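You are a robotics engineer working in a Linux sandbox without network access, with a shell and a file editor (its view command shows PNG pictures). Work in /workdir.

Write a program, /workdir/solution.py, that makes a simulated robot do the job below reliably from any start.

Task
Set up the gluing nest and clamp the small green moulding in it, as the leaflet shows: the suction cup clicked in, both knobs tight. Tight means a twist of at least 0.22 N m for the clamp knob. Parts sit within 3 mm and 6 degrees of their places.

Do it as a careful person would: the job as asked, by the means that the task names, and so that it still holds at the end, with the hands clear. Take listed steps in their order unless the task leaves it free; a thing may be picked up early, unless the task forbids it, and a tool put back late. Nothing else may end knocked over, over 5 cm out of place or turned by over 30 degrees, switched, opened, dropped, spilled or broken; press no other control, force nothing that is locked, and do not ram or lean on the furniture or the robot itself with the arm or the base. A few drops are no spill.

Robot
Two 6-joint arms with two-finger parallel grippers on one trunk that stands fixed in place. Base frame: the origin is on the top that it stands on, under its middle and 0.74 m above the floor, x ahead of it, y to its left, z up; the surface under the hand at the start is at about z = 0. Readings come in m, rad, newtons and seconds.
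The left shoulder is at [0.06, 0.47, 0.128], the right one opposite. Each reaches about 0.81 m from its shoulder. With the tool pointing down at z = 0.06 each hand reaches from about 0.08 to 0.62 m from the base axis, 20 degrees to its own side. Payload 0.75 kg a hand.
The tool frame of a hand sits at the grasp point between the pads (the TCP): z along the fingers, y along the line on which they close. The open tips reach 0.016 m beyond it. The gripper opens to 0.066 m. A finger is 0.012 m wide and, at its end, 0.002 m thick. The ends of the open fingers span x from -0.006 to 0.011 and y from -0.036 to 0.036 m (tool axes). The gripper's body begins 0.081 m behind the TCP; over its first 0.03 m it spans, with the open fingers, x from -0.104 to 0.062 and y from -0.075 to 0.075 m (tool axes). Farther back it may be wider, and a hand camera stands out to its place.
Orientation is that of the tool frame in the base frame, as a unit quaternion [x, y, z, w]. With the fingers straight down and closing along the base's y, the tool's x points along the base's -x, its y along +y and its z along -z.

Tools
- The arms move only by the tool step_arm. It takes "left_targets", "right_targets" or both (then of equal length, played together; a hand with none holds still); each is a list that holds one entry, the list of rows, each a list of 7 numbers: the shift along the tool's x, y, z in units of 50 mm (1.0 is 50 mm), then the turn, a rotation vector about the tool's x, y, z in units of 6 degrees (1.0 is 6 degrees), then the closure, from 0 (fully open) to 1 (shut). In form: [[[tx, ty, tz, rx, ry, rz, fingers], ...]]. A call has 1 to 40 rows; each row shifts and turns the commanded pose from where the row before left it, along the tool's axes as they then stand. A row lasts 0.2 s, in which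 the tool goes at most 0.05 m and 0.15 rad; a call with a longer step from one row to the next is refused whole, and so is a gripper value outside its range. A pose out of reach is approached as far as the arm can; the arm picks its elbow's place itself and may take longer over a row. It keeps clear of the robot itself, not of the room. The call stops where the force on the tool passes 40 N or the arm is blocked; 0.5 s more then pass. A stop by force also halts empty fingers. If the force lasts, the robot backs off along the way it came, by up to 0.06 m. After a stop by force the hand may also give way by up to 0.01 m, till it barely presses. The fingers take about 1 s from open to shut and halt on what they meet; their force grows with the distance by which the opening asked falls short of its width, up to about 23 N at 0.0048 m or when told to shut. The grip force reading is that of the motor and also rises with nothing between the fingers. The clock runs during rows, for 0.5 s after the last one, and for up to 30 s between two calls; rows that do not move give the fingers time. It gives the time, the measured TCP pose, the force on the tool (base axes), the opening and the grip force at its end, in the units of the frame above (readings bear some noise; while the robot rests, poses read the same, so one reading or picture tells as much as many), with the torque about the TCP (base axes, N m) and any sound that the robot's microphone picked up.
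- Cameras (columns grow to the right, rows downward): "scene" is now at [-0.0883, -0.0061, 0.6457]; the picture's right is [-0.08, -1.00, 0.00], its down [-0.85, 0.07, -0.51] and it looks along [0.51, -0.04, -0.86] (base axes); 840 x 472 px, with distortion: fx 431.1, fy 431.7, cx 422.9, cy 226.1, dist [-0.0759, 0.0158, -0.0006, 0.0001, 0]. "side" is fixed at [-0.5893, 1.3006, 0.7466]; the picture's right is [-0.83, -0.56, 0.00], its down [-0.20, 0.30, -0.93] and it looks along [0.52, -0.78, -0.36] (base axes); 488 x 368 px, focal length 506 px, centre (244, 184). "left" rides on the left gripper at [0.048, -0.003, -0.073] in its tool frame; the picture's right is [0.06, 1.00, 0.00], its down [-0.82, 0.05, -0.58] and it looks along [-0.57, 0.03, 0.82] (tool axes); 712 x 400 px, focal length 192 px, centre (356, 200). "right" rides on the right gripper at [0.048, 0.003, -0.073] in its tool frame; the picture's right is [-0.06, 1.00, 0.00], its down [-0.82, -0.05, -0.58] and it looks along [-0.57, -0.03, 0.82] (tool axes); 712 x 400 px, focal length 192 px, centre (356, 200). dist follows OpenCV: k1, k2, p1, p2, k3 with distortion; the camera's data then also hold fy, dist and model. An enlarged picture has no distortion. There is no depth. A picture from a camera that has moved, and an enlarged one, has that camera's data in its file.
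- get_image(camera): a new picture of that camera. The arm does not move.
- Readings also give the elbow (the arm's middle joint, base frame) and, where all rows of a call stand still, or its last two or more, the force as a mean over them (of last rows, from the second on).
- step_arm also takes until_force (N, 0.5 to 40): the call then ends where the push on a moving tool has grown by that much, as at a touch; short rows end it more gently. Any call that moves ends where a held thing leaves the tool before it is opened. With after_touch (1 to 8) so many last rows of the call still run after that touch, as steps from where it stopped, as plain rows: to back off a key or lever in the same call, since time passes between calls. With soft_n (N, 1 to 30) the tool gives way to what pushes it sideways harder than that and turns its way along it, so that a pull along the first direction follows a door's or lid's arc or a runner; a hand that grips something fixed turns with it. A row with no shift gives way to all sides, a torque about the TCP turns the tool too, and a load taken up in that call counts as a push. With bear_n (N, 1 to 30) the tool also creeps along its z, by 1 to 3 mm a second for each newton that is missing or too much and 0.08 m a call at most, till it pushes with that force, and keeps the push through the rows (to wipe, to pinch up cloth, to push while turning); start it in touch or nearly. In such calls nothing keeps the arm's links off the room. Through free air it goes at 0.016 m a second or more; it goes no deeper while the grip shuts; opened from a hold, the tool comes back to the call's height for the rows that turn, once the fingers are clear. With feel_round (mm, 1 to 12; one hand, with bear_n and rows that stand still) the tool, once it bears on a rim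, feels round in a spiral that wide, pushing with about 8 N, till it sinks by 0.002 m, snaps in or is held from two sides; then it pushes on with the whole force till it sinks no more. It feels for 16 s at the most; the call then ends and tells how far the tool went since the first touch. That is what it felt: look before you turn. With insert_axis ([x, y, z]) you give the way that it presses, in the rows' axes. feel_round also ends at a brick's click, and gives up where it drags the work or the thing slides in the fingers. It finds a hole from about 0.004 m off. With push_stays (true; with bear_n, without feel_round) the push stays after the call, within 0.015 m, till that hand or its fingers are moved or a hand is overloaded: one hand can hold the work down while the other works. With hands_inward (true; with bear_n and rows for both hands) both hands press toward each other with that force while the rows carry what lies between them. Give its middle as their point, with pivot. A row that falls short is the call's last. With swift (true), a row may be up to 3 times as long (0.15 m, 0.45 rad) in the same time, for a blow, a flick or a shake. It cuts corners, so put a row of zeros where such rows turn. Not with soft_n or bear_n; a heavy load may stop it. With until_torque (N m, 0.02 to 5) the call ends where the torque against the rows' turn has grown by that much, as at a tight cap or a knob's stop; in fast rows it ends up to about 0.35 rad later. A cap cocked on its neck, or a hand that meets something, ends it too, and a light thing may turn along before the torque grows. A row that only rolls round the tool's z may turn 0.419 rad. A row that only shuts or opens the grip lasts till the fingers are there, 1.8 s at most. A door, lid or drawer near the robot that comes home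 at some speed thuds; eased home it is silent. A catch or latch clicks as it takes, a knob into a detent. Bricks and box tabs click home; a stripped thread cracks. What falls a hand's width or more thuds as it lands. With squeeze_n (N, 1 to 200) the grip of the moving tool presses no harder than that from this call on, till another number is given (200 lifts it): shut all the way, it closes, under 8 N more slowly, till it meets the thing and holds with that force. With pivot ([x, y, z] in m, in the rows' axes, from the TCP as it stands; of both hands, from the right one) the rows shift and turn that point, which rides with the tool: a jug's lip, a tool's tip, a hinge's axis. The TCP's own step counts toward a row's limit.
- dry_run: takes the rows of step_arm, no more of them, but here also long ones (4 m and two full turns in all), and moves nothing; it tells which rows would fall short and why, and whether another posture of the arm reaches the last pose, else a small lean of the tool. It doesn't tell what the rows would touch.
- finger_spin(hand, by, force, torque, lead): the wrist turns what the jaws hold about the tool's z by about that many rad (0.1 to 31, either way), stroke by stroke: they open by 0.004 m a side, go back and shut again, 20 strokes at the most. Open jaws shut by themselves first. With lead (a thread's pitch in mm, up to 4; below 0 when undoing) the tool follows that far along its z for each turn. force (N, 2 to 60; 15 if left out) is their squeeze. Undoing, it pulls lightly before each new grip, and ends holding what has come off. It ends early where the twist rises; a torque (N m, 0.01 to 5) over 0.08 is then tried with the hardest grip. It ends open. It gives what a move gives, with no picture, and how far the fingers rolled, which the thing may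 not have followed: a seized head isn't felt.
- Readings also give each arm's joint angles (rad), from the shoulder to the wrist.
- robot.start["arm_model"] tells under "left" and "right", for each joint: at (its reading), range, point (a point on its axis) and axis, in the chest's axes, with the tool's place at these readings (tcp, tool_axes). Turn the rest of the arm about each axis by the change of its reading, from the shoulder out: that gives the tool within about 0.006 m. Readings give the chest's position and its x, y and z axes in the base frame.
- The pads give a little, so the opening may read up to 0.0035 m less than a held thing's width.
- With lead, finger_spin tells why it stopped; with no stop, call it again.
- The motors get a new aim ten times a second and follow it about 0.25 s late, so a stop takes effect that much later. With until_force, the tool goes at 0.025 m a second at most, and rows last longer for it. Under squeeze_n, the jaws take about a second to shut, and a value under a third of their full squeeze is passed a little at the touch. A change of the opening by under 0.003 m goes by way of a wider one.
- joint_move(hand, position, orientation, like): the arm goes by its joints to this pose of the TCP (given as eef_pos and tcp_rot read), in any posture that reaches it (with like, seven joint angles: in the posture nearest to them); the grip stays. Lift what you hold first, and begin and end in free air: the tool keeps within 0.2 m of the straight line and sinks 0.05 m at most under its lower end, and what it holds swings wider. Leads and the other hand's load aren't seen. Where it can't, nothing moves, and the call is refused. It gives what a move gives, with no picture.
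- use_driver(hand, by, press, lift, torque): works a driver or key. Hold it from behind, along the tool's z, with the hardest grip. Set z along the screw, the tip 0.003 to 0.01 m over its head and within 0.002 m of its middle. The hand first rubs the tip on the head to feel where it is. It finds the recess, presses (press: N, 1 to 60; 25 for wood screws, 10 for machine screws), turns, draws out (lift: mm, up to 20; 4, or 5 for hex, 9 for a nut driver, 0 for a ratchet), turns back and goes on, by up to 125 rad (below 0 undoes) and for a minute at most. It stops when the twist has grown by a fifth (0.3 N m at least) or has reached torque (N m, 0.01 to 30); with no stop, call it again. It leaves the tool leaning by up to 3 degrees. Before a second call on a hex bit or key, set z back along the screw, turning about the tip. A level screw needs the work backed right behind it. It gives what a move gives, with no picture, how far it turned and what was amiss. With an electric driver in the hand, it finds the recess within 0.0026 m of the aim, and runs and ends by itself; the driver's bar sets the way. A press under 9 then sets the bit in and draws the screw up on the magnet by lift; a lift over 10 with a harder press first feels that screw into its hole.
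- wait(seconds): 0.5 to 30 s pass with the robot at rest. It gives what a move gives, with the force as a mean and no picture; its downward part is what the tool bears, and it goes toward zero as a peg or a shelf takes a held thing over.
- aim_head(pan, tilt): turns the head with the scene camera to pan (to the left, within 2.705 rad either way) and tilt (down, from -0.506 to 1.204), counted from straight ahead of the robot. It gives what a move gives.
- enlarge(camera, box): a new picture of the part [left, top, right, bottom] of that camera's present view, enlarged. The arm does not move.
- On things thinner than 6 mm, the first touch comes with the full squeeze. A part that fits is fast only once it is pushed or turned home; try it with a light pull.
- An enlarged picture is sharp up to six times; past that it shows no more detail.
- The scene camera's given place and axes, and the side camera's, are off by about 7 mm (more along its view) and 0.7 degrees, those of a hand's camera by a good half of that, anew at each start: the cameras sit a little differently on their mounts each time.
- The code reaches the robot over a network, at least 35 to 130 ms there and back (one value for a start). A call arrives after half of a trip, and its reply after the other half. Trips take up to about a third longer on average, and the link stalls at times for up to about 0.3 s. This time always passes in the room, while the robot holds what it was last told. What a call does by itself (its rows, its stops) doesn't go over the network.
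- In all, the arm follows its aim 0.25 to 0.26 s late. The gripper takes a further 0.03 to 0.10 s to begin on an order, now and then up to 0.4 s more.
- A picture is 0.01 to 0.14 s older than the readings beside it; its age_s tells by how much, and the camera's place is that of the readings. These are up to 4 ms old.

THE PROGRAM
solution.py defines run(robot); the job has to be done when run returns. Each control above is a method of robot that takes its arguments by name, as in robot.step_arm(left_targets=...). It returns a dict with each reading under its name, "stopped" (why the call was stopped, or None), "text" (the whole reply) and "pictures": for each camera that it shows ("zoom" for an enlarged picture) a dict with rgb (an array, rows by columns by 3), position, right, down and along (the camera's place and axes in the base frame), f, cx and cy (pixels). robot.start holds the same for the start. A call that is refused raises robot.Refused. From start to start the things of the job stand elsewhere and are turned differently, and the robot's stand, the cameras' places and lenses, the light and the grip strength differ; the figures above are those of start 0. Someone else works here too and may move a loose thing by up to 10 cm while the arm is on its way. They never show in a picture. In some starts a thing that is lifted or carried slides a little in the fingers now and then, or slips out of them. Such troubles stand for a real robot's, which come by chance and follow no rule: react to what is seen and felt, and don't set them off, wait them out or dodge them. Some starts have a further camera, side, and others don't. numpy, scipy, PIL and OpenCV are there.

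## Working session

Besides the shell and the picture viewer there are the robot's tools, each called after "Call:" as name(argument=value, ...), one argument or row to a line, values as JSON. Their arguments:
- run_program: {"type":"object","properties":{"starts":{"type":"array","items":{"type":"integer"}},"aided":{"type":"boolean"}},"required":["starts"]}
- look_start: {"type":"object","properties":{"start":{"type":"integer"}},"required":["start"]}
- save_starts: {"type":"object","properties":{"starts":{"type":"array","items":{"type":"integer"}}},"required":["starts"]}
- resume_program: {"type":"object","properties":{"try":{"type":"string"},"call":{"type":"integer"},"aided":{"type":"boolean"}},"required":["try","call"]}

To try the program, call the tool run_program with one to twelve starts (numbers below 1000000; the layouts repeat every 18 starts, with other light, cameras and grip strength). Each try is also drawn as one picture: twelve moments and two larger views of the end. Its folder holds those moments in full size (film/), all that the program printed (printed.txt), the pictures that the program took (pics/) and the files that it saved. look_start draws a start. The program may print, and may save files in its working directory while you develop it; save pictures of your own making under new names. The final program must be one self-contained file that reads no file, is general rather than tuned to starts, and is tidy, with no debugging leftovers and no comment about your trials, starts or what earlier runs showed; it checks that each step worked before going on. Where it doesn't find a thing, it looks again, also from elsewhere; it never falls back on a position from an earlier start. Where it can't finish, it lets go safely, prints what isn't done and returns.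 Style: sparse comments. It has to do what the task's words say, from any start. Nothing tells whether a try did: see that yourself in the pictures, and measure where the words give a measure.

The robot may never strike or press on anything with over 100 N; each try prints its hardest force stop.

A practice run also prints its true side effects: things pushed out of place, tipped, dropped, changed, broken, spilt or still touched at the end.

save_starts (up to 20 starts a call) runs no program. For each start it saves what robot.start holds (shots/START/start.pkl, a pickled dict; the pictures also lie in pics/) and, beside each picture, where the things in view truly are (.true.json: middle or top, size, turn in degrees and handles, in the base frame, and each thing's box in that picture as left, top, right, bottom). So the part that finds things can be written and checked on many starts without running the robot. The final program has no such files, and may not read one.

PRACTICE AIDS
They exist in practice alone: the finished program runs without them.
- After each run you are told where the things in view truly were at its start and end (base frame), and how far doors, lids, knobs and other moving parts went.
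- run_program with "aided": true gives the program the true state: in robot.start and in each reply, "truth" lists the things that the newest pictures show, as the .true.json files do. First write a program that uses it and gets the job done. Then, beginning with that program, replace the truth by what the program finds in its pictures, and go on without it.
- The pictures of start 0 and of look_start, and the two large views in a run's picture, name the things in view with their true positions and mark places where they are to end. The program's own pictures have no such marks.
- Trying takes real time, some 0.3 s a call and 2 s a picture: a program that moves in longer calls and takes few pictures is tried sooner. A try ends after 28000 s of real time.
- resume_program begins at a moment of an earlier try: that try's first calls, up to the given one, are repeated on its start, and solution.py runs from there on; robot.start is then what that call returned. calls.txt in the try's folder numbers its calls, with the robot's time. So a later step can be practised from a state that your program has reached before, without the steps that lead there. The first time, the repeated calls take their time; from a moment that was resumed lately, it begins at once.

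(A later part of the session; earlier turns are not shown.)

```bash
cd /workdir && cat dev/x1.py dev/x3.py dev/f4.py dev/devlog.py dev/mk.sh dev/core.py dev/f1.py dev/d1.py dev/b8.py
```

```text
def park_pose(arm):
    return frame(DOWN, [0.25, 0.5 * arm.side, 0.25])


class Job:
    def __init__(self, robot):
        self.robot = robot
        self.arms = [Arm(robot, 'left'), Arm(robot, 'right')]
        self.busy = None

    def scene_zoom(self, centre, radius):
        pic = self.scene_picture
        x, y, z = apply(inv(self.scene_fix @ given_pose(pic)), centre)
        uv = pic['f'] * np.array([x, y]) / z + [pic['cx'], pic['cy']]
        p = self.robot.enlarge(camera='scene', box=zoom_box(uv, pic['f'] * radius / z, pic))['pictures']['zoom']
        return View(p, self.scene_fix @ given_pose(p))

    def begin(self, kinds):
        for arm in self.arms:
            arm.jump(park_pose(arm)); say('jump', (arm.command - arm.q) * 1e3)
        self.robot.aim_head(pan=0.0, tilt=1.05)
        r = self.robot.get_image(camera='scene'); self.scene_picture = r['pictures']['scene']; truth = r['truth']; self.scene_fix = np.eye(4)
        w = np.mean([t['centre'] for t in truth if 'washer' in t['name']], 0)
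        guess = frame(p=[round((w[0] - 0.138) / 0.05) * 0.05 - 0.01, round((w[1] + 0.22) / 0.05) * 0.05, PLATE_TOP])
        view = self.scene_zoom(guess[:3, 3], 0.11)
        fit = locate([view], PLATE, guess, spread(10, 0.8), rounds=2); say('plate', fit.share, untwist(fit.pose) * 1e3)
        self.scene_fix = guess @ inv(fit.pose)
        room = self.room = Room(guess)
        for t in truth:
            kind = next((k for k, _ in STEPS if k.name in t['name']), None)
            if kind is None: continue
            c = np.array(t['centre']); part = Part(kind, frame(rot_z(t['yaw'] * DEG), c - kind.centre)); room.parts.append(part)
            if kind in kinds:
                view = self.scene_zoom(c, 0.06 if kind is not MOULDING else 0.09); fits = []
                for yaw in (np.arange(0, 360, 20) if t['tilt'] > 45 else [0] if kind.is_round else [0, 90, 180, 270]):
                    rest = kind.rests[1 if t['tilt'] > 45 else 0]
                    T = frame(rot_z((t['yaw'] + yaw) * DEG)) @ rest
                    T = shifted(T, np.r_[(c - apply(T, kind.shape.middle))[:2], t['foot_top_z'][0]])
                    fits.append(locate([view], kind.shape, T, spread_at(T, frame(p=c), [6, 6, 0.5], [0.5, 0.5, 0.01 if kind.is_round and t['tilt'] < 45 else 7])))
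                fit = max(fits, key=lambda f: f.share); part.pose = fit.pose
                say(kind.name, 'share', fit.share, (apply(fit.pose, kind.shape.middle) - c) * 1e3)

    def travel(self, arm, T, held=None, rest=1):
        if self.busy not in (None, arm):
            self.busy.run(self.room.route(self.busy, park_pose(self.busy)))
        self.busy = arm
        arm.run(self.room.route(arm, T, held), rest)

    def calibrate(self, arm):
        room = self.room
        say('tips', arm.learn_fingertips())
        poses = []
        while len(poses) < 25:
            p = apply(room.plate, [RNG.uniform(-0.12, 0.04), arm.side * RNG.uniform(-0.08, 0.18), RNG.uniform(0.11, 0.15)])
            to = room.plate[:3, 3] - p
            R = rot_z(np.arctan2(to[1], to[0]) + RNG.uniform(-1.2, 1.2)) @ DOWN @ rot_y(RNG.uniform(-0.5, 0.5)) @ rot_x(RNG.uniform(-0.2, 0.2))
            T = frame(R, p)
            if room.pose_cost(arm, T, 0) < 4 and room.arm_clearance(arm, arm.joints_for(T)) > 0.025:
                seen = apply(inv(arm.camera_pose(arm.joints_for(T))), room.plate[:3, 3])
                if abs(seen[0]) < 0.9 * seen[2] and abs(seen[1]) < 0.55 * seen[2]:
                    poses.append(T)
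        def doubt(T):
            q = arm.joints_for(T); p = arm.true_pose(q)[:3, 3]
            J = np.array([arm.true_pose(q, arm.errors + d)[:3, 3] - p for d in np.eye(18) * 1e-5]).T / 1e-5
            return np.sqrt(np.trace(J @ arm.cov @ J.T))
        for k in range(4):
            poses.sort(key=doubt); T = poses.pop(); d = doubt(T)
            self.travel(arm, T, rest=2)
            before = arm.pose
            ok = arm.learn_plate(room.plate, room.blockers())
            say('cal', arm.name, ok is not None, 'doubt', d * 1e3, 'moved', (arm.pose[:3, 3] - before[:3, 3]) * 1e3)
        say('errors', arm.errors * np.repeat([1e3, 57, 57, 57, 1e3, 57], 3))

    def sight(self, arm, part, mm=4, deg=5):
        kind = part.kind
        view = arm.look(part.centre, kind.shape.radius + 0.012)
        upright = abs(part.pose[2, 2]) > 0.95
        cov = spread_at(part.pose, frame(p=part.centre), [mm, mm, 0.5], [0.6, 0.6, 11 if kind is KNOB else 0.01 if kind.is_round and upright else deg])
        return locate([view], kind.shape, part.pose, cov, self.room.blockers(part) + arm.blockers(), rounds=2)

    def take(self, part, plan):
        arm, kind = plan.arm, part.kind
        arm.closure = 1 - plan.opening / FULL_OPENING
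        self.travel(arm, raised(plan.start @ plan.grasp.pose, TAKE_RISE), rest=2)
        fit = self.sight(arm, part); d = kind.apart(fit.pose, part.pose)
        say('sight', kind.name, fit.share, fit.count, d[0] * 1e3, d[1] / DEG, 'z', fit.pose[2, 3] * 1e3)
        if fit.share < 0.4: raise Trouble('not seen')
        part.pose = kind.nearest(fit.pose, plan.start)
        T = part.pose @ plan.grasp.pose
        arm.glide(raised(T, 0.03)); arm.sink(T, side=1 * MM); say('  at', np.array(arm.miss(T)) * 1e3)
        arm.jaws(0, 5)
        in_hand = inv(arm.pose) @ part.pose
        say('  width', arm.width * 1e3, 'of', plan.grasp.width * 1e3, np.array(arm.miss(T)) * 1e3)
        arm.glide(raised(arm.pose, 0.04), rest=2)
        say('  width', arm.width * 1e3)
        if arm.width < plan.grasp.width - 0.006: raise Trouble('empty')
        return self.in_hand(arm, part, in_hand)

    def in_hand(self, arm, part, held):
        kind = part.kind; T = arm.pose @ held
        view = arm.look(apply(T, kind.centre), kind.shape.radius + 0.008)
        cov = spread_at(T, arm.pose @ frame(p=PINCH), [2, 0.7, 2], [1.5, 5, 3]) + spread(0, [0, 0, 11 * (kind is KNOB)])
        fit = locate([view], kind.shape, T, cov, arm.blockers(), rounds=2)
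        new = inv(arm.pose) @ kind.nearest(fit.pose, T); P = frame(p=PINCH)
        say('  in hand', fit.share, fit.count, untwist(inv(P) @ new @ inv(held) @ P) * [1e3, 1e3, 1e3, 57, 57, 57], 'sd', np.sqrt(np.diag(np.linalg.inv(fit.info + np.linalg.inv(cov)))) * [1e3, 1e3, 1e3, 57, 57, 57])
        note('inhand', kind.name, pose=arm.pose, cam=view.pose, prior=T, fit=fit.pose, width=arm.width)
        return new if fit.share > 0.4 else held

    def give(self, part, plan, held, entry, on_plate=True):
        """entry: how far above its goal the part first meets something"""
        arm, kind, room = plan.arm, part.kind, self.room
        goal = kind.nearest(plan.goal, plan.goal @ plan.grasp.pose @ held)
        self.travel(arm, raised(goal @ inv(held), entry + 0.016), (part, held), rest=2)
        say('  width', arm.width * 1e3)
        if arm.width < plan.grasp.width - 0.006: raise Trouble('lost')
        before = arm.pose
        ok = arm.learn_plate(room.plate, room.blockers(part) + [(kind.shape, arm.pose @ held)])
        say('  plate', ok is not None, (arm.pose[:3, 3] - before[:3, 3]) * 1e3)
        held = self.in_hand(arm, part, held)
        goal = kind.nearest(goal, arm.pose @ held); T = goal @ inv(held); tip = held[:3, 3]
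        def tell(tag, h):
            d = apply(arm.pose, tip) - apply(T, tip)
            say('  ' + tag, 'want', h * 1e3, 'is', d * 1e3, 'ang', untwist(arm.pose @ inv(T))[3:] / DEG, 'F', arm.force, 'w', arm.width * 1e3)
        arm.sink(raised(T, entry + 0.0035), tip); tell('hover', entry + 0.0035)
        if kind is KNOB and on_plate:
            return self.screw(part, arm, T, entry, tell, goal, tip)
        if entry > 0.016:
            arm.glide(raised(T, entry - 0.008), 2 * MM, tip, free=False); tell('in', entry - 0.008)
            if arm.miss(raised(T, entry - 0.008), tip)[1] > 0.004: raise Trouble('blocked')
            arm.glide(raised(T, 0.004), 4 * MM, tip, free=False); tell('in', 0.004)
        arm.glide(raised(T, -0.002 if on_plate else -0.0005), 2 * MM, tip, free=False); tell('seat', -0.002)
        if kind is CUP and on_plate:
            for k in range(5):
                r = arm.send([arm.inverse(raised(arm.forward(arm.command), -0.003))], 2); tell('push', k)
                if arm.force[2] > 20 or r.get('heard'): break
            arm.send([arm.q + arm.lead(arm.q, arm.slack)], 2); tell('relax', 0)
        arm.jaws(plan.release, 4); tell('open', 0)
        part.pose = goal
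        arm.glide(raised(arm.pose, 0.012), 4 * MM, rest=0); arm.glide(raised(T, max(entry, 0.03) + 0.02), rest=2)
        self.check(arm, part, goal)

    def check(self, arm, part, goal):
        kind = part.kind
        view = arm.look(part.centre, kind.shape.radius + 0.012)
        fit = locate([view], kind.shape, goal, spread([1, 1, 3], [2, 2, 11 if kind is KNOB else 0.01 if kind.is_round else 2]), self.room.blockers(part) + arm.blockers() + [(PLATE, self.room.plate)], rounds=2)
        say('  check', fit.share, fit.count, untwist(inv(goal) @ fit.pose) * [1e3, 1e3, 1e3, 57, 57, 57])

    def screw(self, part, arm, T, entry, tell, goal, tip):
        for h in (-0.001, -0.003, -0.005):
            arm.glide(raised(T, entry + h), 2 * MM, tip, free=False); tell('on', entry + h)
        for k in range(9):
            r = self.robot.finger_spin(hand=arm.name, by=15.0, force=20, torque=0.3, lead=1.25); arm.take(r); tell('spin', k)
            say('   spin reply', {k: v for k, v in r.items() if not k.startswith(('left_', 'right_', 'chest', 'head', 'text', 'truth', 'pictures'))}, 'q', arm.q)
            arm.look(apply(goal, [0, 0, 0.02]), 0.04)
            if 'twist' in r['text'] or r['stopped']: break
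        arm.command = arm.q.copy(); arm.slack[:] = 0
        arm.jaws(0.05, 3); part.pose = goal; tell('opened', 0)
        arm.glide(raised(arm.pose, 0.03), rest=2); tell('up', 0.03)
        arm.jump(raised(arm.pose, 0.03)); tell('jumped', 0.06)
        self.check(arm, part, goal)

    def spots(self, part):
        room = self.room; out = []
        for x, y in itertools.product(np.arange(0.06, 0.4, 0.03), np.arange(-0.21, 0.22, 0.03)):
            T = frame(p=[x, y, 0]); free = room.clearance([(part.kind.shape, T)], part, 0.05)
            if free > 0.02 and max(norm(T[:2, 3] - a.shoulder[:2]) for a in self.arms) < 0.6:
                out.append((max(norm(T[:2, 3] - a.shoulder[:2]) for a in self.arms) - 2 * free, x, y))
        return [frame(p=[x, y, 0]) for _, x, y in sorted(out)]

    def fit_part(self, kind, seat_):
        room = self.room; goal = room.plate @ seat_; entry = kind.entry - seat_[2, 3]
        fits = (lambda g: g.pose[2, 2] < -0.999) if kind is KNOB else None
        loose = [p for p in room.parts if p.kind is kind and p.seat is None]
        t0 = time.time()
        plans = [(room.plan(self.arms, p, p.pose, goal, entry + 0.016, fits=fits), p) for p in loose]
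        plans = sorted(((pl, p) for pl, p in plans if pl), key=lambda x: x[0].cost)
        if not plans or plans[0][0].cost > 7:
            part = loose[0]; spot = self.spots(part)[0]
            plan = room.plan(self.arms, part, part.pose, spot, 0.016)
            say('TRANSFER', kind.name, plan.arm.name, plan.cost, spot[:3, 3] * 1e3)
            self.give(part, plan, self.take(part, plan), 0, False)
            plans = [(room.plan(self.arms, part, part.pose, goal, entry + 0.016, fits=fits), part)]
        plan, part = plans[0]
        say('PLAN', kind.name, plan.arm.name, plan.cost, 'tilt', np.arctan2(plan.grasp.pose[0, 2], -plan.grasp.pose[2, 2]) / DEG, 'width', plan.grasp.width * 1e3, plan.opening * 1e3, plan.release * 1e3, 'secs', time.time() - t0)
        self.give(part, plan, self.take(part, plan), entry)
        part.seat = seat_


def run(robot):
    job = Job(Spy(robot))
    try:
        job.begin([k for k, _ in TODO])
        for arm in job.arms: job.calibrate(arm)
        for kind, seats in TODO:
            for s in seats:
                try: job.fit_part(kind, s)
                except Trouble as e:
                    say('TROUBLE', e); arm = job.busy; arm.jaws(0.05, 4); arm.glide(raised(arm.pose, 0.05))
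        job.travel(job.busy, park_pose(job.busy))
    except Exception:
        say(traceback.format_exc())
    dump()

def run(robot):
    robot = Spy(robot)
    def go(rows, **k):
        r = robot.step_arm(right_targets=[rows], **k)
        say(k, 'pos', np.array(r['right_eef_pos']) * 1e3, 'roll', -r['right_joint angles'][6] * -1, 'F', np.array(r['right_contact_force']), 'T', np.array(r['right_ft_torque']), 'w', r['right_width'] * 1e3, r['right_gripper_force'], [t['centre'] for t in r.get('truth', []) if 'knob' in t['name']])
        return r
    def roll(a, c, per=0.41, **k):
        n = int(abs(a) / per) + 1
        return go([[0, 0, 0, 0, 0, a / n / (6 * DEG), c]] * n, **k)
    def jaws(c): return go([[0] * 6 + [c]])
    q = robot.start['right_joint angles'][6]
    for k in range(12):
        r = roll(2.7 - q, 1, until_torque=0.12); q = r['right_joint angles'][6]
        if r['stopped']: break
        jaws(0.3); r = roll(-2.7 - q, 0.3); q = r['right_joint angles'][6]; jaws(1)
    jaws(0.3); r = roll(-1.5 - q, 0.3); jaws(1)
    for k in range(14):
        r = go([[0, 0, 0, 0, 0, 0.04 / (6 * DEG), 1], [0] * 6 + [1], [0] * 6 + [1]])
        if abs(r['right_ft_torque'][2]) > 0.6: break
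    jaws(0.3)
    robot.get_image(camera='right')
    dump()
from f1 import *
import os
KINDS = {k.name: k for k, _ in STEPS}
class R: pass
def arms_of(s):
    r = R(); r.start = pickle.load(open('../shots/%d/start.pkl' % s, 'rb')); return [Arm(r, 'left'), Arm(r, 'right')]
def room_of(s):
    px, py = plate_xy(s); P = frame(p=[px, py, PLATE_TOP]); tr = truth(s)
    leaf = next(t for t in tr if t['name'] == 'leaflet'); F = raised(P, -PLATE_TOP)
    room = Room(P, F @ seat(140, 270, 0), F @ seat(140, -220, 0), frame(rot_z((leaf['yaw'] + 90) * DEG), [leaf['centre'][0] - 0.094, leaf['centre'][1], 0]), apply(F, [(-0.4, -0.58, 0), (0.403, -0.58, 0), (0.403, 0.58, 0), (-0.4, 0.58, 0)]))
    seen = []
    if os.path.exists('room%d.pkl' % (s % 18 + 18)):
        st, _, _, seen = pickle.load(open('room%d.pkl' % (s % 18 + 18), 'rb')); seen = [(n, P @ inv(st[0]) @ T) for n, T in seen]
    for t in tr:
        kind = next((k for k, _ in STEPS if k.name in t['name']), None)
        if kind is None: continue
        c = np.array(t['centre']); m = [T for n, T in seen if n == kind.name and norm(apply(T, kind.shape.middle) - c) < 0.012]
        if m: T = m[0]
        else:
            T = frame(rot_z((t['yaw'] + (90 if kind is BLOCK else 0)) * DEG)) @ kind.rests[1 if t['tilt'] > 45 else 0]
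            T = shifted(T, np.r_[(c - apply(T, kind.shape.middle))[:2], t['foot_top_z'][0]])
        room.parts.append(Part(kind, T))
    return room
def park(arm): return frame(DOWN, [0.25, 0.5 * arm.side, 0.25])
def go(room, arm, T, load=None):
    try: path = room.route(arm, T, load)
    except Trouble as e: print('    NO ROUTE', arm.name, arm.pose[:3, 3], arm.q, '->', T[:3, 3], arm.joints_for(T), load and load[0].kind.name); path = []
    arm.q = arm.joints_for(T); return len(path)
if __name__ == '__main__':
  for s in [int(a) for a in sys.argv[1:]]:
    t0 = time.time(); room, arms = room_of(s), arms_of(s); out = []; rows = 0; busy = None
    for a in arms: a.q = a.joints_for(park(a))
    for kind, seats in STEPS:
        for st in seats:
            goal = room.plate @ st; rise = kind.entry - st[2, 3] + GIVE_RISE
            for k in range(4):
                plan = room.next_move(arms, [p for p in room.parts if p.kind is kind and p.seat is None], goal, rise)
                if plan is None: out.append('\n   NONE %s' % kind.name); break
                arm, part = plan.arm, plan.part; direct = plan.goal is goal; T = plan.start @ plan.grasp.pose
                if busy not in (None, arm): rows += go(room, busy, park(busy))
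                busy = arm; arm.closure = 1 - plan.opening / FULL_OPENING; arm.width = plan.opening; rows += go(room, arm, raised(T, TAKE_RISE))
                _, G, rel = room.best_pose(arm, part, plan.grasp, kind.variants(plan.goal), rise if direct else GIVE_RISE)
                arm.closure = 1; arm.width = plan.grasp.width; G = G @ plan.grasp.pose
                rows += go(room, arm, raised(G, rise if direct else GIVE_RISE), (part, inv(plan.grasp.pose)))
                part.pose = plan.goal; arm.q = arm.joints_for(raised(G, max(rise, 0.05))); arm.width = rel
                if plan.cost > 2.5 or not direct: out.append('%s%s %s %.1f t%.0f/%.0f o%.0f' % (kind.name.split()[-1], '' if direct else '>via(%.0f,%.0f,%.1f)' % (*plan.goal[:2, 3] * 1e3, plan.goal[2, 2]), arm.name[0], plan.cost, np.degrees(np.arccos(-T[2, 2].clip(-1, 1))), np.degrees(np.arccos(-G[2, 2].clip(-1, 1))), (plan.opening - plan.grasp.width) * 1e3))
                if direct: part.seat = st; break
    print(s, 'secs %.0f rows %d' % (time.time() - t0, rows), '; '.join(out), flush=True)

import pickle, time, traceback
LOG = []
CLOCK = [0.0, 0, 0]
def note(tag, *a, **k):
    LOG.append(dict(tag=tag, a=a, t=CLOCK[0], call=CLOCK[1], pic=CLOCK[2], **{n: (v.copy() if isinstance(v, np.ndarray) else v) for n, v in k.items()}))
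def say(*a):
    s = '%6.1f c%d p%d ' % tuple(CLOCK) + ' '.join(np.array2string(np.asarray(x), precision=2, suppress_small=True) if isinstance(x, (np.ndarray, tuple)) else '%.2f' % x if isinstance(x, float) else str(x) for x in a)
    with open('say.txt', 'a') as f: f.write(s + '\n')
def dump():
    pickle.dump(LOG, open('log.pkl', 'wb'))
class Spy:
    def __init__(s, robot):
        s._r = robot; s.start = robot.start; s.Refused = robot.Refused; s.truth = {}
    def __getattr__(s, name):
        def f(**kw):
            r = getattr(s._r, name)(**kw); CLOCK[1] += 1
            if 'clock' in r: CLOCK[0] = r['clock']
            if r.get('pictures'): CLOCK[2] += 1
            note('call', name, kw=kw, r={k: v for k, v in r.items() if k != 'pictures'})
            odd = [l for l in r.get('text', '').split('\n') if not l.startswith(('clock', 'left_', 'right_', 'chest', 'head pan', 'left joints', 'right joints', 'taken', 'stops so far')) and 'times; it has' not in l and 'hardest press' not in l]
            if odd: say('   TEXT', name, ' | '.join(odd)[:400])
            return r
        return f
#!/bin/bash
# mk.sh extra files...: development build
cd /workdir; cat src/[a-y]_*.py dev/devlog.py "$@" > solution.py; python3 -m py_compile solution.py
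import glob as _g, os as _o
for _f in sorted(_g.glob('/workdir/src/[a-y]_*.py')): exec(compile(open(_f).read(), _f, 'exec'))
from util import load, sheet, runlog, json, pickle, glob
np.set_printoptions(precision=4, suppress=True, linewidth=170)
def dots(v, P, im=None, col=(255, 0, 255), scale=1, r=14):
    if im is None: im = cv2.resize(v.rgb, None, fx=scale, fy=scale, interpolation=cv2.INTER_CUBIC)
    for u in (v.pixel(P) + 0.5) * scale - 0.5:
        if abs(u).max() < 5000: cv2.circle(im, (int(u[0] * 16), int(u[1] * 16)), r, col, -1, cv2.LINE_AA, 4)
    return im
def draw(v, shape, T, im=None, col=(255, 0, 255), scale=1, blockers=()):
    return dots(v, apply(T, v.visible(shape, T, blockers)[0]), im, col, scale)
from d1 import *
import sys, time
VERB = [True]
def say(*a):
    if VERB[0]: print(' '.join(np.array2string(np.asarray(x), precision=1, suppress_small=True) if isinstance(x, np.ndarray) else '%.2f' % x if isinstance(x, float) else str(x) for x in a))
import core; core.say = say; core.note = lambda *a, **k: None
class FakeHead:
    def __init__(s, start):
        P = tiles(start); s.wide = P[0]; s.mosaic = stitch(P); s.viewpoint = given_pose(P[0]); s.n = 0
    def blockers(s): return []
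    def look(s, centre=None, radius=None):
        s.n += 1
        if centre is None: return View(s.wide, s.viewpoint)
        m = s.mosaic; Q = apply(inv(s.viewpoint), centre); uv = m['f'] * Q[:2] / Q[2] + [m['cx'], m['cy']]
        half = max(m['f'] * radius * norm(Q) / Q[2] ** 2, 118) * np.array([1.77, 1]); a = np.maximum(uv - half, 0).astype(int); b = (uv + half).astype(int)
        return View(dict(rgb=m['rgb'][a[1]:b[1], a[0]:b[0]], f=m['f'], cx=m['cx'] - a[0], cy=m['cy'] - a[1]), s.viewpoint)
def compare(room, s):
    px, py = plate_xy(s); fix = frame(p=[px, py, PLATE_TOP]) @ inv(room.plate); out = []
    left = list(room.parts)
    for t in truth(s):
        kind = next((k for k, _ in STEPS if k.name in t['name']), None)
        if kind is None: continue
        c = [(norm(apply(fix @ p.pose, kind.shape.middle) - t['centre']), i) for i, p in enumerate(left) if p.kind is kind]
        if c and min(c)[0] < 0.02:
            p = left.pop(min(c)[1]); tilt = np.degrees(np.arccos(np.clip(p.pose[2, 2], -1, 1)))
            if kind.twins[1:]: tilt = min(tilt, 180 - tilt)
            if min(c)[0] > 0.005 or abs(tilt - t['tilt']) > 8: out.append('%s off %.0f mm tilt %.0f/%d' % (kind.name, min(c)[0] * 1e3, tilt, t['tilt']))
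        else: out.append('MISSED %s %s' % (kind.name, t['centre']))
    out += ['FALSE %s %s' % (p.kind.name, p.centre) for p in left]
    return out
if __name__ == '__main__':
    starts = [int(a) for a in sys.argv[1:]] or STARTS; VERB[0] = len(starts) < 3
    for s in starts:
        t0 = time.time(); head = FakeHead(s); room = find_room(head); find_parts(room, head)
        rel = lambda T: (inv(room.plate) @ T)[:2, 3] * 1e3
        print(s, 'secs %.0f pics %d' % (time.time() - t0, head.n), 'rack', rel(room.stands[1][1]).round(), 'holder', rel(room.holder).round(), 'leaf', rel(room.furniture[0][1]).round(), 'wall', rel(room.furniture[1][1]).round(), compare(room, s))
        pickle.dump(([T for _, T in room.stands], room.furniture[0][1], room.table, [(p.kind.name, p.pose) for p in room.parts]), open('room%d.pkl' % s, 'wb'))
from core import *
from c1 import pics
from b8 import plate_xy
STARTS = [18, 19, 20, 21, 24, 25, 27, 28, 29, 32, 33, 34]
def truth(s):
    t = json.load(open('../shots/%d/pics/000_scene.true.json' % s)); return t if isinstance(t, list) else t['things']
def tiles(s): return [load(f) for f in pics('../runs/010_start%d' % s)]
def stitch(P, k=3):
    w = P[0]; f = w['f'] * k
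    im = cv2.resize(w['rgb'], None, fx=k, fy=k, interpolation=cv2.INTER_CUBIC)
    for p in P[1:]:
        a = f / p['f']; M = np.array([[a, 0, w['cx'] * k - 0.5 - a * (p['cx'] - 0.5)], [0, a, w['cy'] * k - 0.5 - a * (p['cy'] - 0.5)]])
        cv2.warpAffine(p['rgb'], M, im.shape[1::-1], im, cv2.INTER_LINEAR, cv2.BORDER_TRANSPARENT)
    return dict(w, rgb=im, f=f, cx=w['cx'] * k, cy=w['cy'] * k)
if __name__ == '__main__':
    P = tiles(18)
    for p in P: print(p['rgb'].shape, p['f'], p['cx'], p['cy'], p['along'], p['position'])
    cv2.imwrite('../pics/mosaic.png', stitch(P)['rgb'][100:1150, 150:2400, ::-1])
    sheet([tiles(s)[0]['rgb'] for s in STARTS], 3, '../pics/wides.png', w=1800)
from core import *
import sys
def plate_xy(s):
    t = json.load(open('../shots/%d/pics/000_scene.true.json' % s)); t = t if isinstance(t, list) else t['things']
    w = np.mean([x['centre'] for x in t if 'washer' in x['name']], 0)
    return round((w[0] - 0.140 - 0.188) / 0.05) * 0.05 + 0.188, round((w[1] + 0.22) / 0.05) * 0.05
if __name__ == '__main__':
    ims = []
    for s in range(36):
        f = '../shots/%d/pics/000_side.png' % s
        if not glob.glob(f): continue
        p = load(f); print(s, plate_xy(s), p['position'], p['along'], p['f'])
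        if s not in (1, 2, 0, 3): continue
        v = View(p, given_pose(p)); px, py = plate_xy(s); im = None
        for (x, z), col in (((0.36, 0.26), (255, 0, 0)), ((0.36, 0.22), (255, 160, 0)), ((0.412, 0), (0, 0, 255)), ((0.46, 0.26), (255, 0, 255))):
            im = dots(v, np.array([[px + x, y, z] for y in np.arange(-0.8, 0.8, 0.04)]), im, col, 1.6, 22)
        ims.append(im)
    sheet(ims, 2, '../pics/sill.png')
```

View /workdir/pics/wides.png

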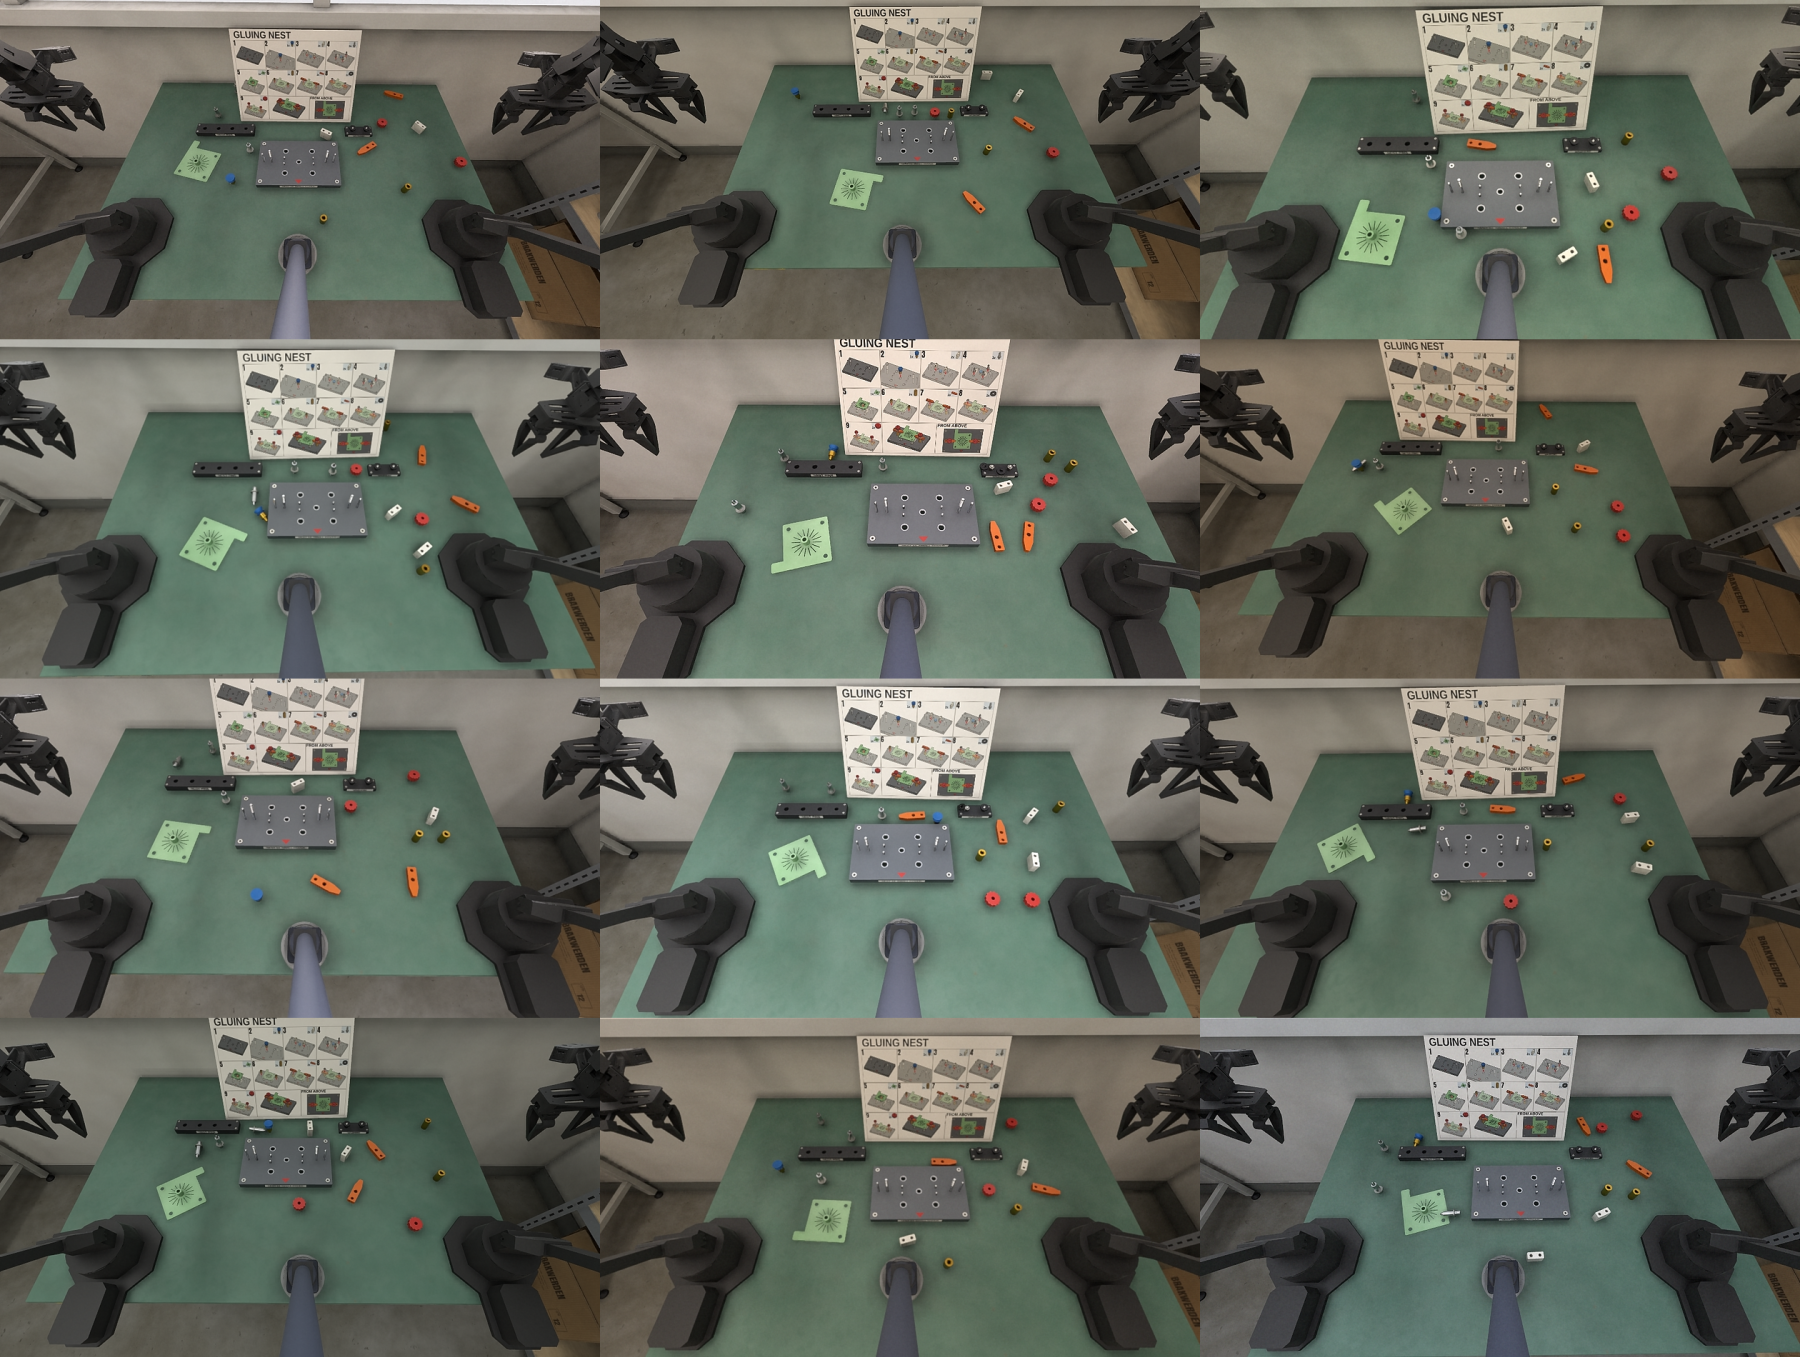

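```bash
cd /workdir && cat dev/util.py dev/c1.py listtruth.py; ls runs/ runs/011_start4 | head -80; cat runs/011_start4/say.txt | cut -c1-220 | head -90
```

```text
import numpy as np, cv2, json, glob, pickle, os
from scipy.spatial.transform import Rotation as Rot
np.set_printoptions(precision=4, suppress=True, linewidth=170)
def load(f):
    f = f[:-4] if f.endswith('.png') else f
    p = json.load(open(f + '.json'))
    for k in ('position', 'right', 'down', 'along', 'dist'):
        if k in p: p[k] = np.array(p[k], float)
    p['rgb'] = cv2.imread(f + '.png')[:, :, ::-1].copy()
    return p
def back(p, u, v, z):
    d = p['along'] + p['right'] * (u - p['cx']) / p['f'] + p['down'] * (v - p['cy']) / p['f']
    return p['position'] + d * (z - p['position'][2]) / d[2]
def sheet(ims, cols, name, w=None, scale=1.0):
    H = max(i.shape[0] for i in ims); W = max(i.shape[1] for i in ims)
    rows = (len(ims) + cols - 1) // cols
    m = np.zeros((rows * H, cols * W, 3), np.uint8)
    for k, i in enumerate(ims):
        if i.ndim == 2: i = np.dstack([i] * 3)
        m[k // cols * H:k // cols * H + i.shape[0], k % cols * W:k % cols * W + i.shape[1]] = i
    if w: scale = w / m.shape[1]
    if scale != 1: m = cv2.resize(m, None, fx=scale, fy=scale, interpolation=cv2.INTER_AREA)
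    cv2.imwrite(name, m[:, :, ::-1])
def runlog(run):
    L = pickle.load(open(run + '/log.pkl', 'rb'))
    fs = sorted((f for f in glob.glob(run + '/pics/*.png') if not os.path.basename(f).startswith('000_')), key=lambda f: int(os.path.basename(f).split('_')[0]))
    pe = [e for e in L if e['name'] in ('get_image', 'enlarge')]
    if len(fs) != len(pe): print('count mismatch', len(fs), len(pe))
    for e, f in zip(pe, fs): e['file'] = f
    return L
from core import *
import sys
def pics(run):
    return sorted((f for f in glob.glob(run + '/pics/*.png') if not f.split('/')[-1].startswith('000_')), key=lambda f: int(f.split('/')[-1].split('_')[0]))
if __name__ == '__main__':
    run = '../runs/' + sys.argv[1]; L = pickle.load(open(run + '/log.pkl', 'rb')); F = pics(run); ims = []
    for e in L:
        if e['tag'] == 'inhand' and e['a'][0] in sys.argv[2:]:
            kind = next(k for k, _ in STEPS if k.name == e['a'][0]); v = View(load(F[e['pic'] - 1]), e['cam'])
            ims.append(draw(v, kind.shape, e['fit']))
    sheet(ims[:6], 2, '../pics/inhand.png')
import json,glob,sys
for s in range(18):
    seen={}
    for f in glob.glob(f'shots/{s}/pics/*.true.json'):
        for t in json.load(open(f))['things']:
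            seen[(t['name'],tuple(t['centre']))]=t
    print('start',s,len(seen))
    out=[]
    for k in sorted(seen):
        t=seen[k]
        if t['name']=='leaflet':
            out.append(f"leaf {t['centre'][0]:.3f},{t['centre'][1]:.3f},y{t['yaw']:.0f}")
            continue
        out.append(f"{t['name'].split()[-1][:4]} {t['centre'][0]*1000:.0f},{t['centre'][1]*1000:.0f}"+(f" T{t['tilt']} z{t['centre'][2]}" if t['tilt'] else ''))
    print('  ','; '.join(out))
runs/:
002_start1
003_start3
004_start0
004_start3
005_start0
005_start3
006_start0
006_start1
006_start9
008_start0
009_start0
009_start1
009_start2
009_start3
010_start18
010_start19
010_start20
010_start21
010_start24
010_start25
010_start27
010_start28
010_start29
010_start32
010_start33
010_start34
011_start4
011_start5
012_start4

runs/011_start4:
calls.txt
film
film.png
log.pkl
pics
printed.txt
say.txt
solution.py
   1.9 c1 p0 jump [ -0.22 -16.66   1.7    0.18  -4.17  -0.4 ]
   3.9 c2 p0 jump [ -5.94 -20.62   2.35   2.67  -2.71  -4.6 ]
   4.9 c5 p2 plate 0.92 [278.16  17.94  25.12   8.1   10.4   13.22]
   4.9 c6 p3 spacer share 0.87 [ 2.02 -0.34 -0.69]
   4.9 c7 p4 strap share 0.96 [2.21 0.42 0.36]
   4.9 c8 p5 washer share 0.83 [ 1.83  0.11 -0.49]
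   4.9 c9 p6 spacer share 0.99 [ 1.73  0.36 -0.45]
   4.9 c10 p7 strap share 0.96 [ 1.52 -0.08  0.13]
   4.9 c11 p8 washer share 0.83 [ 1.91  0.03 -0.49]
   4.9 c12 p9 knob share 0.32 [ 1.61  0.43 -0.22]
   4.9 c13 p10 knob share 0.36 [ 1.83  0.92 -0.25]
   4.9 c14 p11 tips True
  18.6 c17 p12 cal left True doubt 25.53 moved [ 1.18  0.26 -2.04]
  24.9 c19 p13 cal left True doubt 3.69 moved [-1.36  0.04  0.07]
  27.9 c21 p14 cal left True doubt 0.94 moved [ 0.1  -0.59  0.81]
  32.4 c23 p15 cal left True doubt 0.72 moved [ 0.03  0.03 -0.13]
  32.4 c23 p15 errors [ 0.06  1.39 -0.54 -0.04 -0.19  0.65  0.16  0.14  0.02 -2.29 -0.41 -1.52
 -0.79  1.88  2.31 -0.19  0.08 -0.12]
  32.4 c24 p16 tips True
  48.5 c28 p17 cal right True doubt 25.81 moved [ 5.87 -4.61 -5.62]
  54.4 c30 p18 cal right True doubt 4.38 moved [ 2.05 -2.6   0.51]
  57.9 c32 p19 cal right True doubt 1.11 moved [-0.51 -0.04 -0.05]
  62.1 c34 p20 cal right True doubt 0.72 moved [-0.09  0.06 -0.25]
  62.1 c34 p20 errors [ 8.36 -0.41  1.96 -0.2  -0.6   0.1   0.03  0.36  0.7  -0.21  0.96 -1.36
  3.23  2.6   4.28 -0.25 -0.11 -0.32]
  62.1 c34 p20 PLAN spacer right 0.11 tilt 0.00 width 20.00 36.00 36.00 secs 0.52
  66.3 c36 p21 sight spacer 0.87 98 0.61 0.64 z -0.72
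  68.0 c37 p21       sink 1.33 33.21
  69.8 c38 p21       sink 0.86 8.70
  70.9 c39 p21       sink 0.42 2.07
  72.1 c40 p21       sink 0.34 0.08
  72.1 c40 p21   at [0.34 0.08]
  74.0 c41 p21   width 18.70 of 20.00 [ 0.55 -0.66]
  76.2 c42 p21   width 18.70
  76.2 c43 p22   in hand 0.98 93 [-0.55 -0.78  0.52 -0.24  0.84  0.  ] sd [0.09 0.06 0.18 0.11 0.15 2.98]
  80.2 c44 p22   width 18.70
  80.2 c45 p23   plate True [-0.09 -0.06 -0.05]
  80.2 c46 p24   in hand 0.95 90 [ 0.21  0.01 -0.33  0.16 -0.24 -0.  ] sd [0.09 0.06 0.19 0.11 0.16 2.98]
  80.2 c46 p24       sink 2.52 15.01
  82.0 c47 p24       sink 0.48 4.69
  82.9 c48 p24       sink 0.21 -1.40
  82.9 c48 p24   hover want 69.20 is [-0.04 -0.21 67.8 ] ang [-0.26  0.3   0.17] F [-0.7 -1.   0.7] w 18.70
  84.8 c49 p24   in want 57.70 is [ 0.96  0.57 59.46] ang [-0.12  0.04 -0.29] F [-0.6  0.1  1.1] w 18.70
  88.4 c50 p24   in want 4.00 is [0.76 0.7  5.74] ang [ 0.28  0.35 -0.25] F [-0.7  0.4  1.6] w 18.70
  90.0 c51 p24   seat want -2.00 is [ 0.38  0.58 -0.34] ang [ 0.22  0.25 -0.11] F [-0.2 -0.9  1. ] w 18.70
  91.5 c52 p24   open want 0.00 is [ 0.88  0.42 -1.95] ang [-0.07 -0.05  0.23] F [-0.4 -2.2 -0.3] w 35.90
  95.6 c55 p25   check 0.90 86 [ 0.69 -0.26  0.45  0.02  0.19  0.  ]
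  95.6 c55 p25 PLAN strap right 0.68 tilt 180.00 width 22.00 38.00 38.00 secs 0.09
 101.2 c57 p26 sight strap 0.95 156 0.95 0.41 z 0.59
 103.0 c58 p26       sink 1.18 31.86
 104.8 c59 p26       sink 0.75 9.05
 105.9 c60 p26       sink 0.56 2.13
 106.8 c61 p26       sink 1.49 -0.23
 107.8 c62 p26       sink 1.49 -0.77
 108.8 c63 p26       sink 1.11 -1.41
 108.8 c63 p26   at [ 1.11 -1.41]
 110.7 c64 p26   width 21.60 of 22.00 [ 0.76 -1.98]
 112.9 c65 p26   width 21.60
 112.9 c66 p27   in hand 0.96 155 [-0.09  0.48  0.25  0.48  0.49  0.52] sd [0.03 0.03 0.11 0.44 0.18 0.07]
 119.9 c67 p27   width 21.60
 119.9 c68 p28   plate True [-0.03 -0.04  0.03]
 119.9 c69 p29   in hand 0.98 159 [ 0.02  0.03  0.19 -0.06 -0.22 -0.1 ] sd [0.03 0.03 0.1  0.45 0.17 0.07]
 119.9 c69 p29       sink 2.34 16.10
 121.8 c70 p29       sink 0.46 4.64
 122.7 c71 p29       sink 1.36 -0.03
 123.7 c72 p29       sink 1.02 -1.37
 123.7 c72 p29   hover want 34.20 is [ 0.93 -0.42 32.83] ang [ 0.22 -0.    0.1 ] F [0.3 1.  0. ] w 21.60
 125.7 c73 p29   in want 22.70 is [-0.29 -0.26 23.72] ang [-0.16  0.23  0.1 ] F [0.3 0.8 1.1] w 21.60
 127.4 c74 p29   in want 4.00 is [-0.27  0.52  3.95] ang [-0.25  0.24  0.11] F [0.2 0.1 1.1] w 21.60
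 128.8 c75 p29   seat want -2.00 is [0.07 0.7  0.02] ang [-0.21  0.09  0.04] F [-0.4 -0.7 13.9] w 21.60
 130.4 c76 p29   open want 0.00 is [-0.11 -0.14 -3.41] ang [-0.14  0.03 -0.  ] F [1.6 0.9 1.2] w 37.60
 133.7 c79 p30   check 0.93 135 [ 0.54  0.16 -0.38 -1.55  0.5  -0.13]
 133.7 c79 p30 PLAN washer right 1.39 tilt -180.00 width 24.00 40.00 40.00 secs 2.34
 143.0 c81 p31 sight washer 0.94 112 0.75 0.26 z 24.31
 144.4 c82 p31       sink 0.78 33.75
 146.1 c83 p31       sink 2.30 10.94
 147.3 c84 p31       sink 0.85 4.20
 148.2 c85 p31       sink 0.65 -1.68
 148.2 c85 p31   at [ 0.65 -1.68]
 150.0 c86 p31   width 22.90 of 24.00 [ 0.5 -1.8]
 152.2 c87 p31   width 22.90
 152.2 c88 p32   in hand 0.95 105 [ 0.02 -0.63 -0.23  0.11  0.59 -0.  ] sd [0.09 0.03 0.21 0.52 0.49 2.98]
 157.8 c89 p32   width 22.90
 157.8 c90 p33   plate True [-0.03 -0.03  0.01]
 157.8 c91 p34   in hand 0.95 105 [ 0.03  0.04 -0.03 -0.01  0.16 -0.  ] sd [0.09 0.03 0.21 0.52 0.5  2.98]
 157.8 c91 p34       sink 1.91 12.43
 159.3 c92 p34       sink 0.89 3.46
 160.3 c93 p34       sink 1.77 1.86
 161.3 c94 p34       sink 0.88 1.05
 161.3 c94 p34   hover want 22.20 is [ 0.87  0.14 23.25] ang [-0.39  0.23  0.07] F [0.9 0.9 0.6] w 22.90
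```

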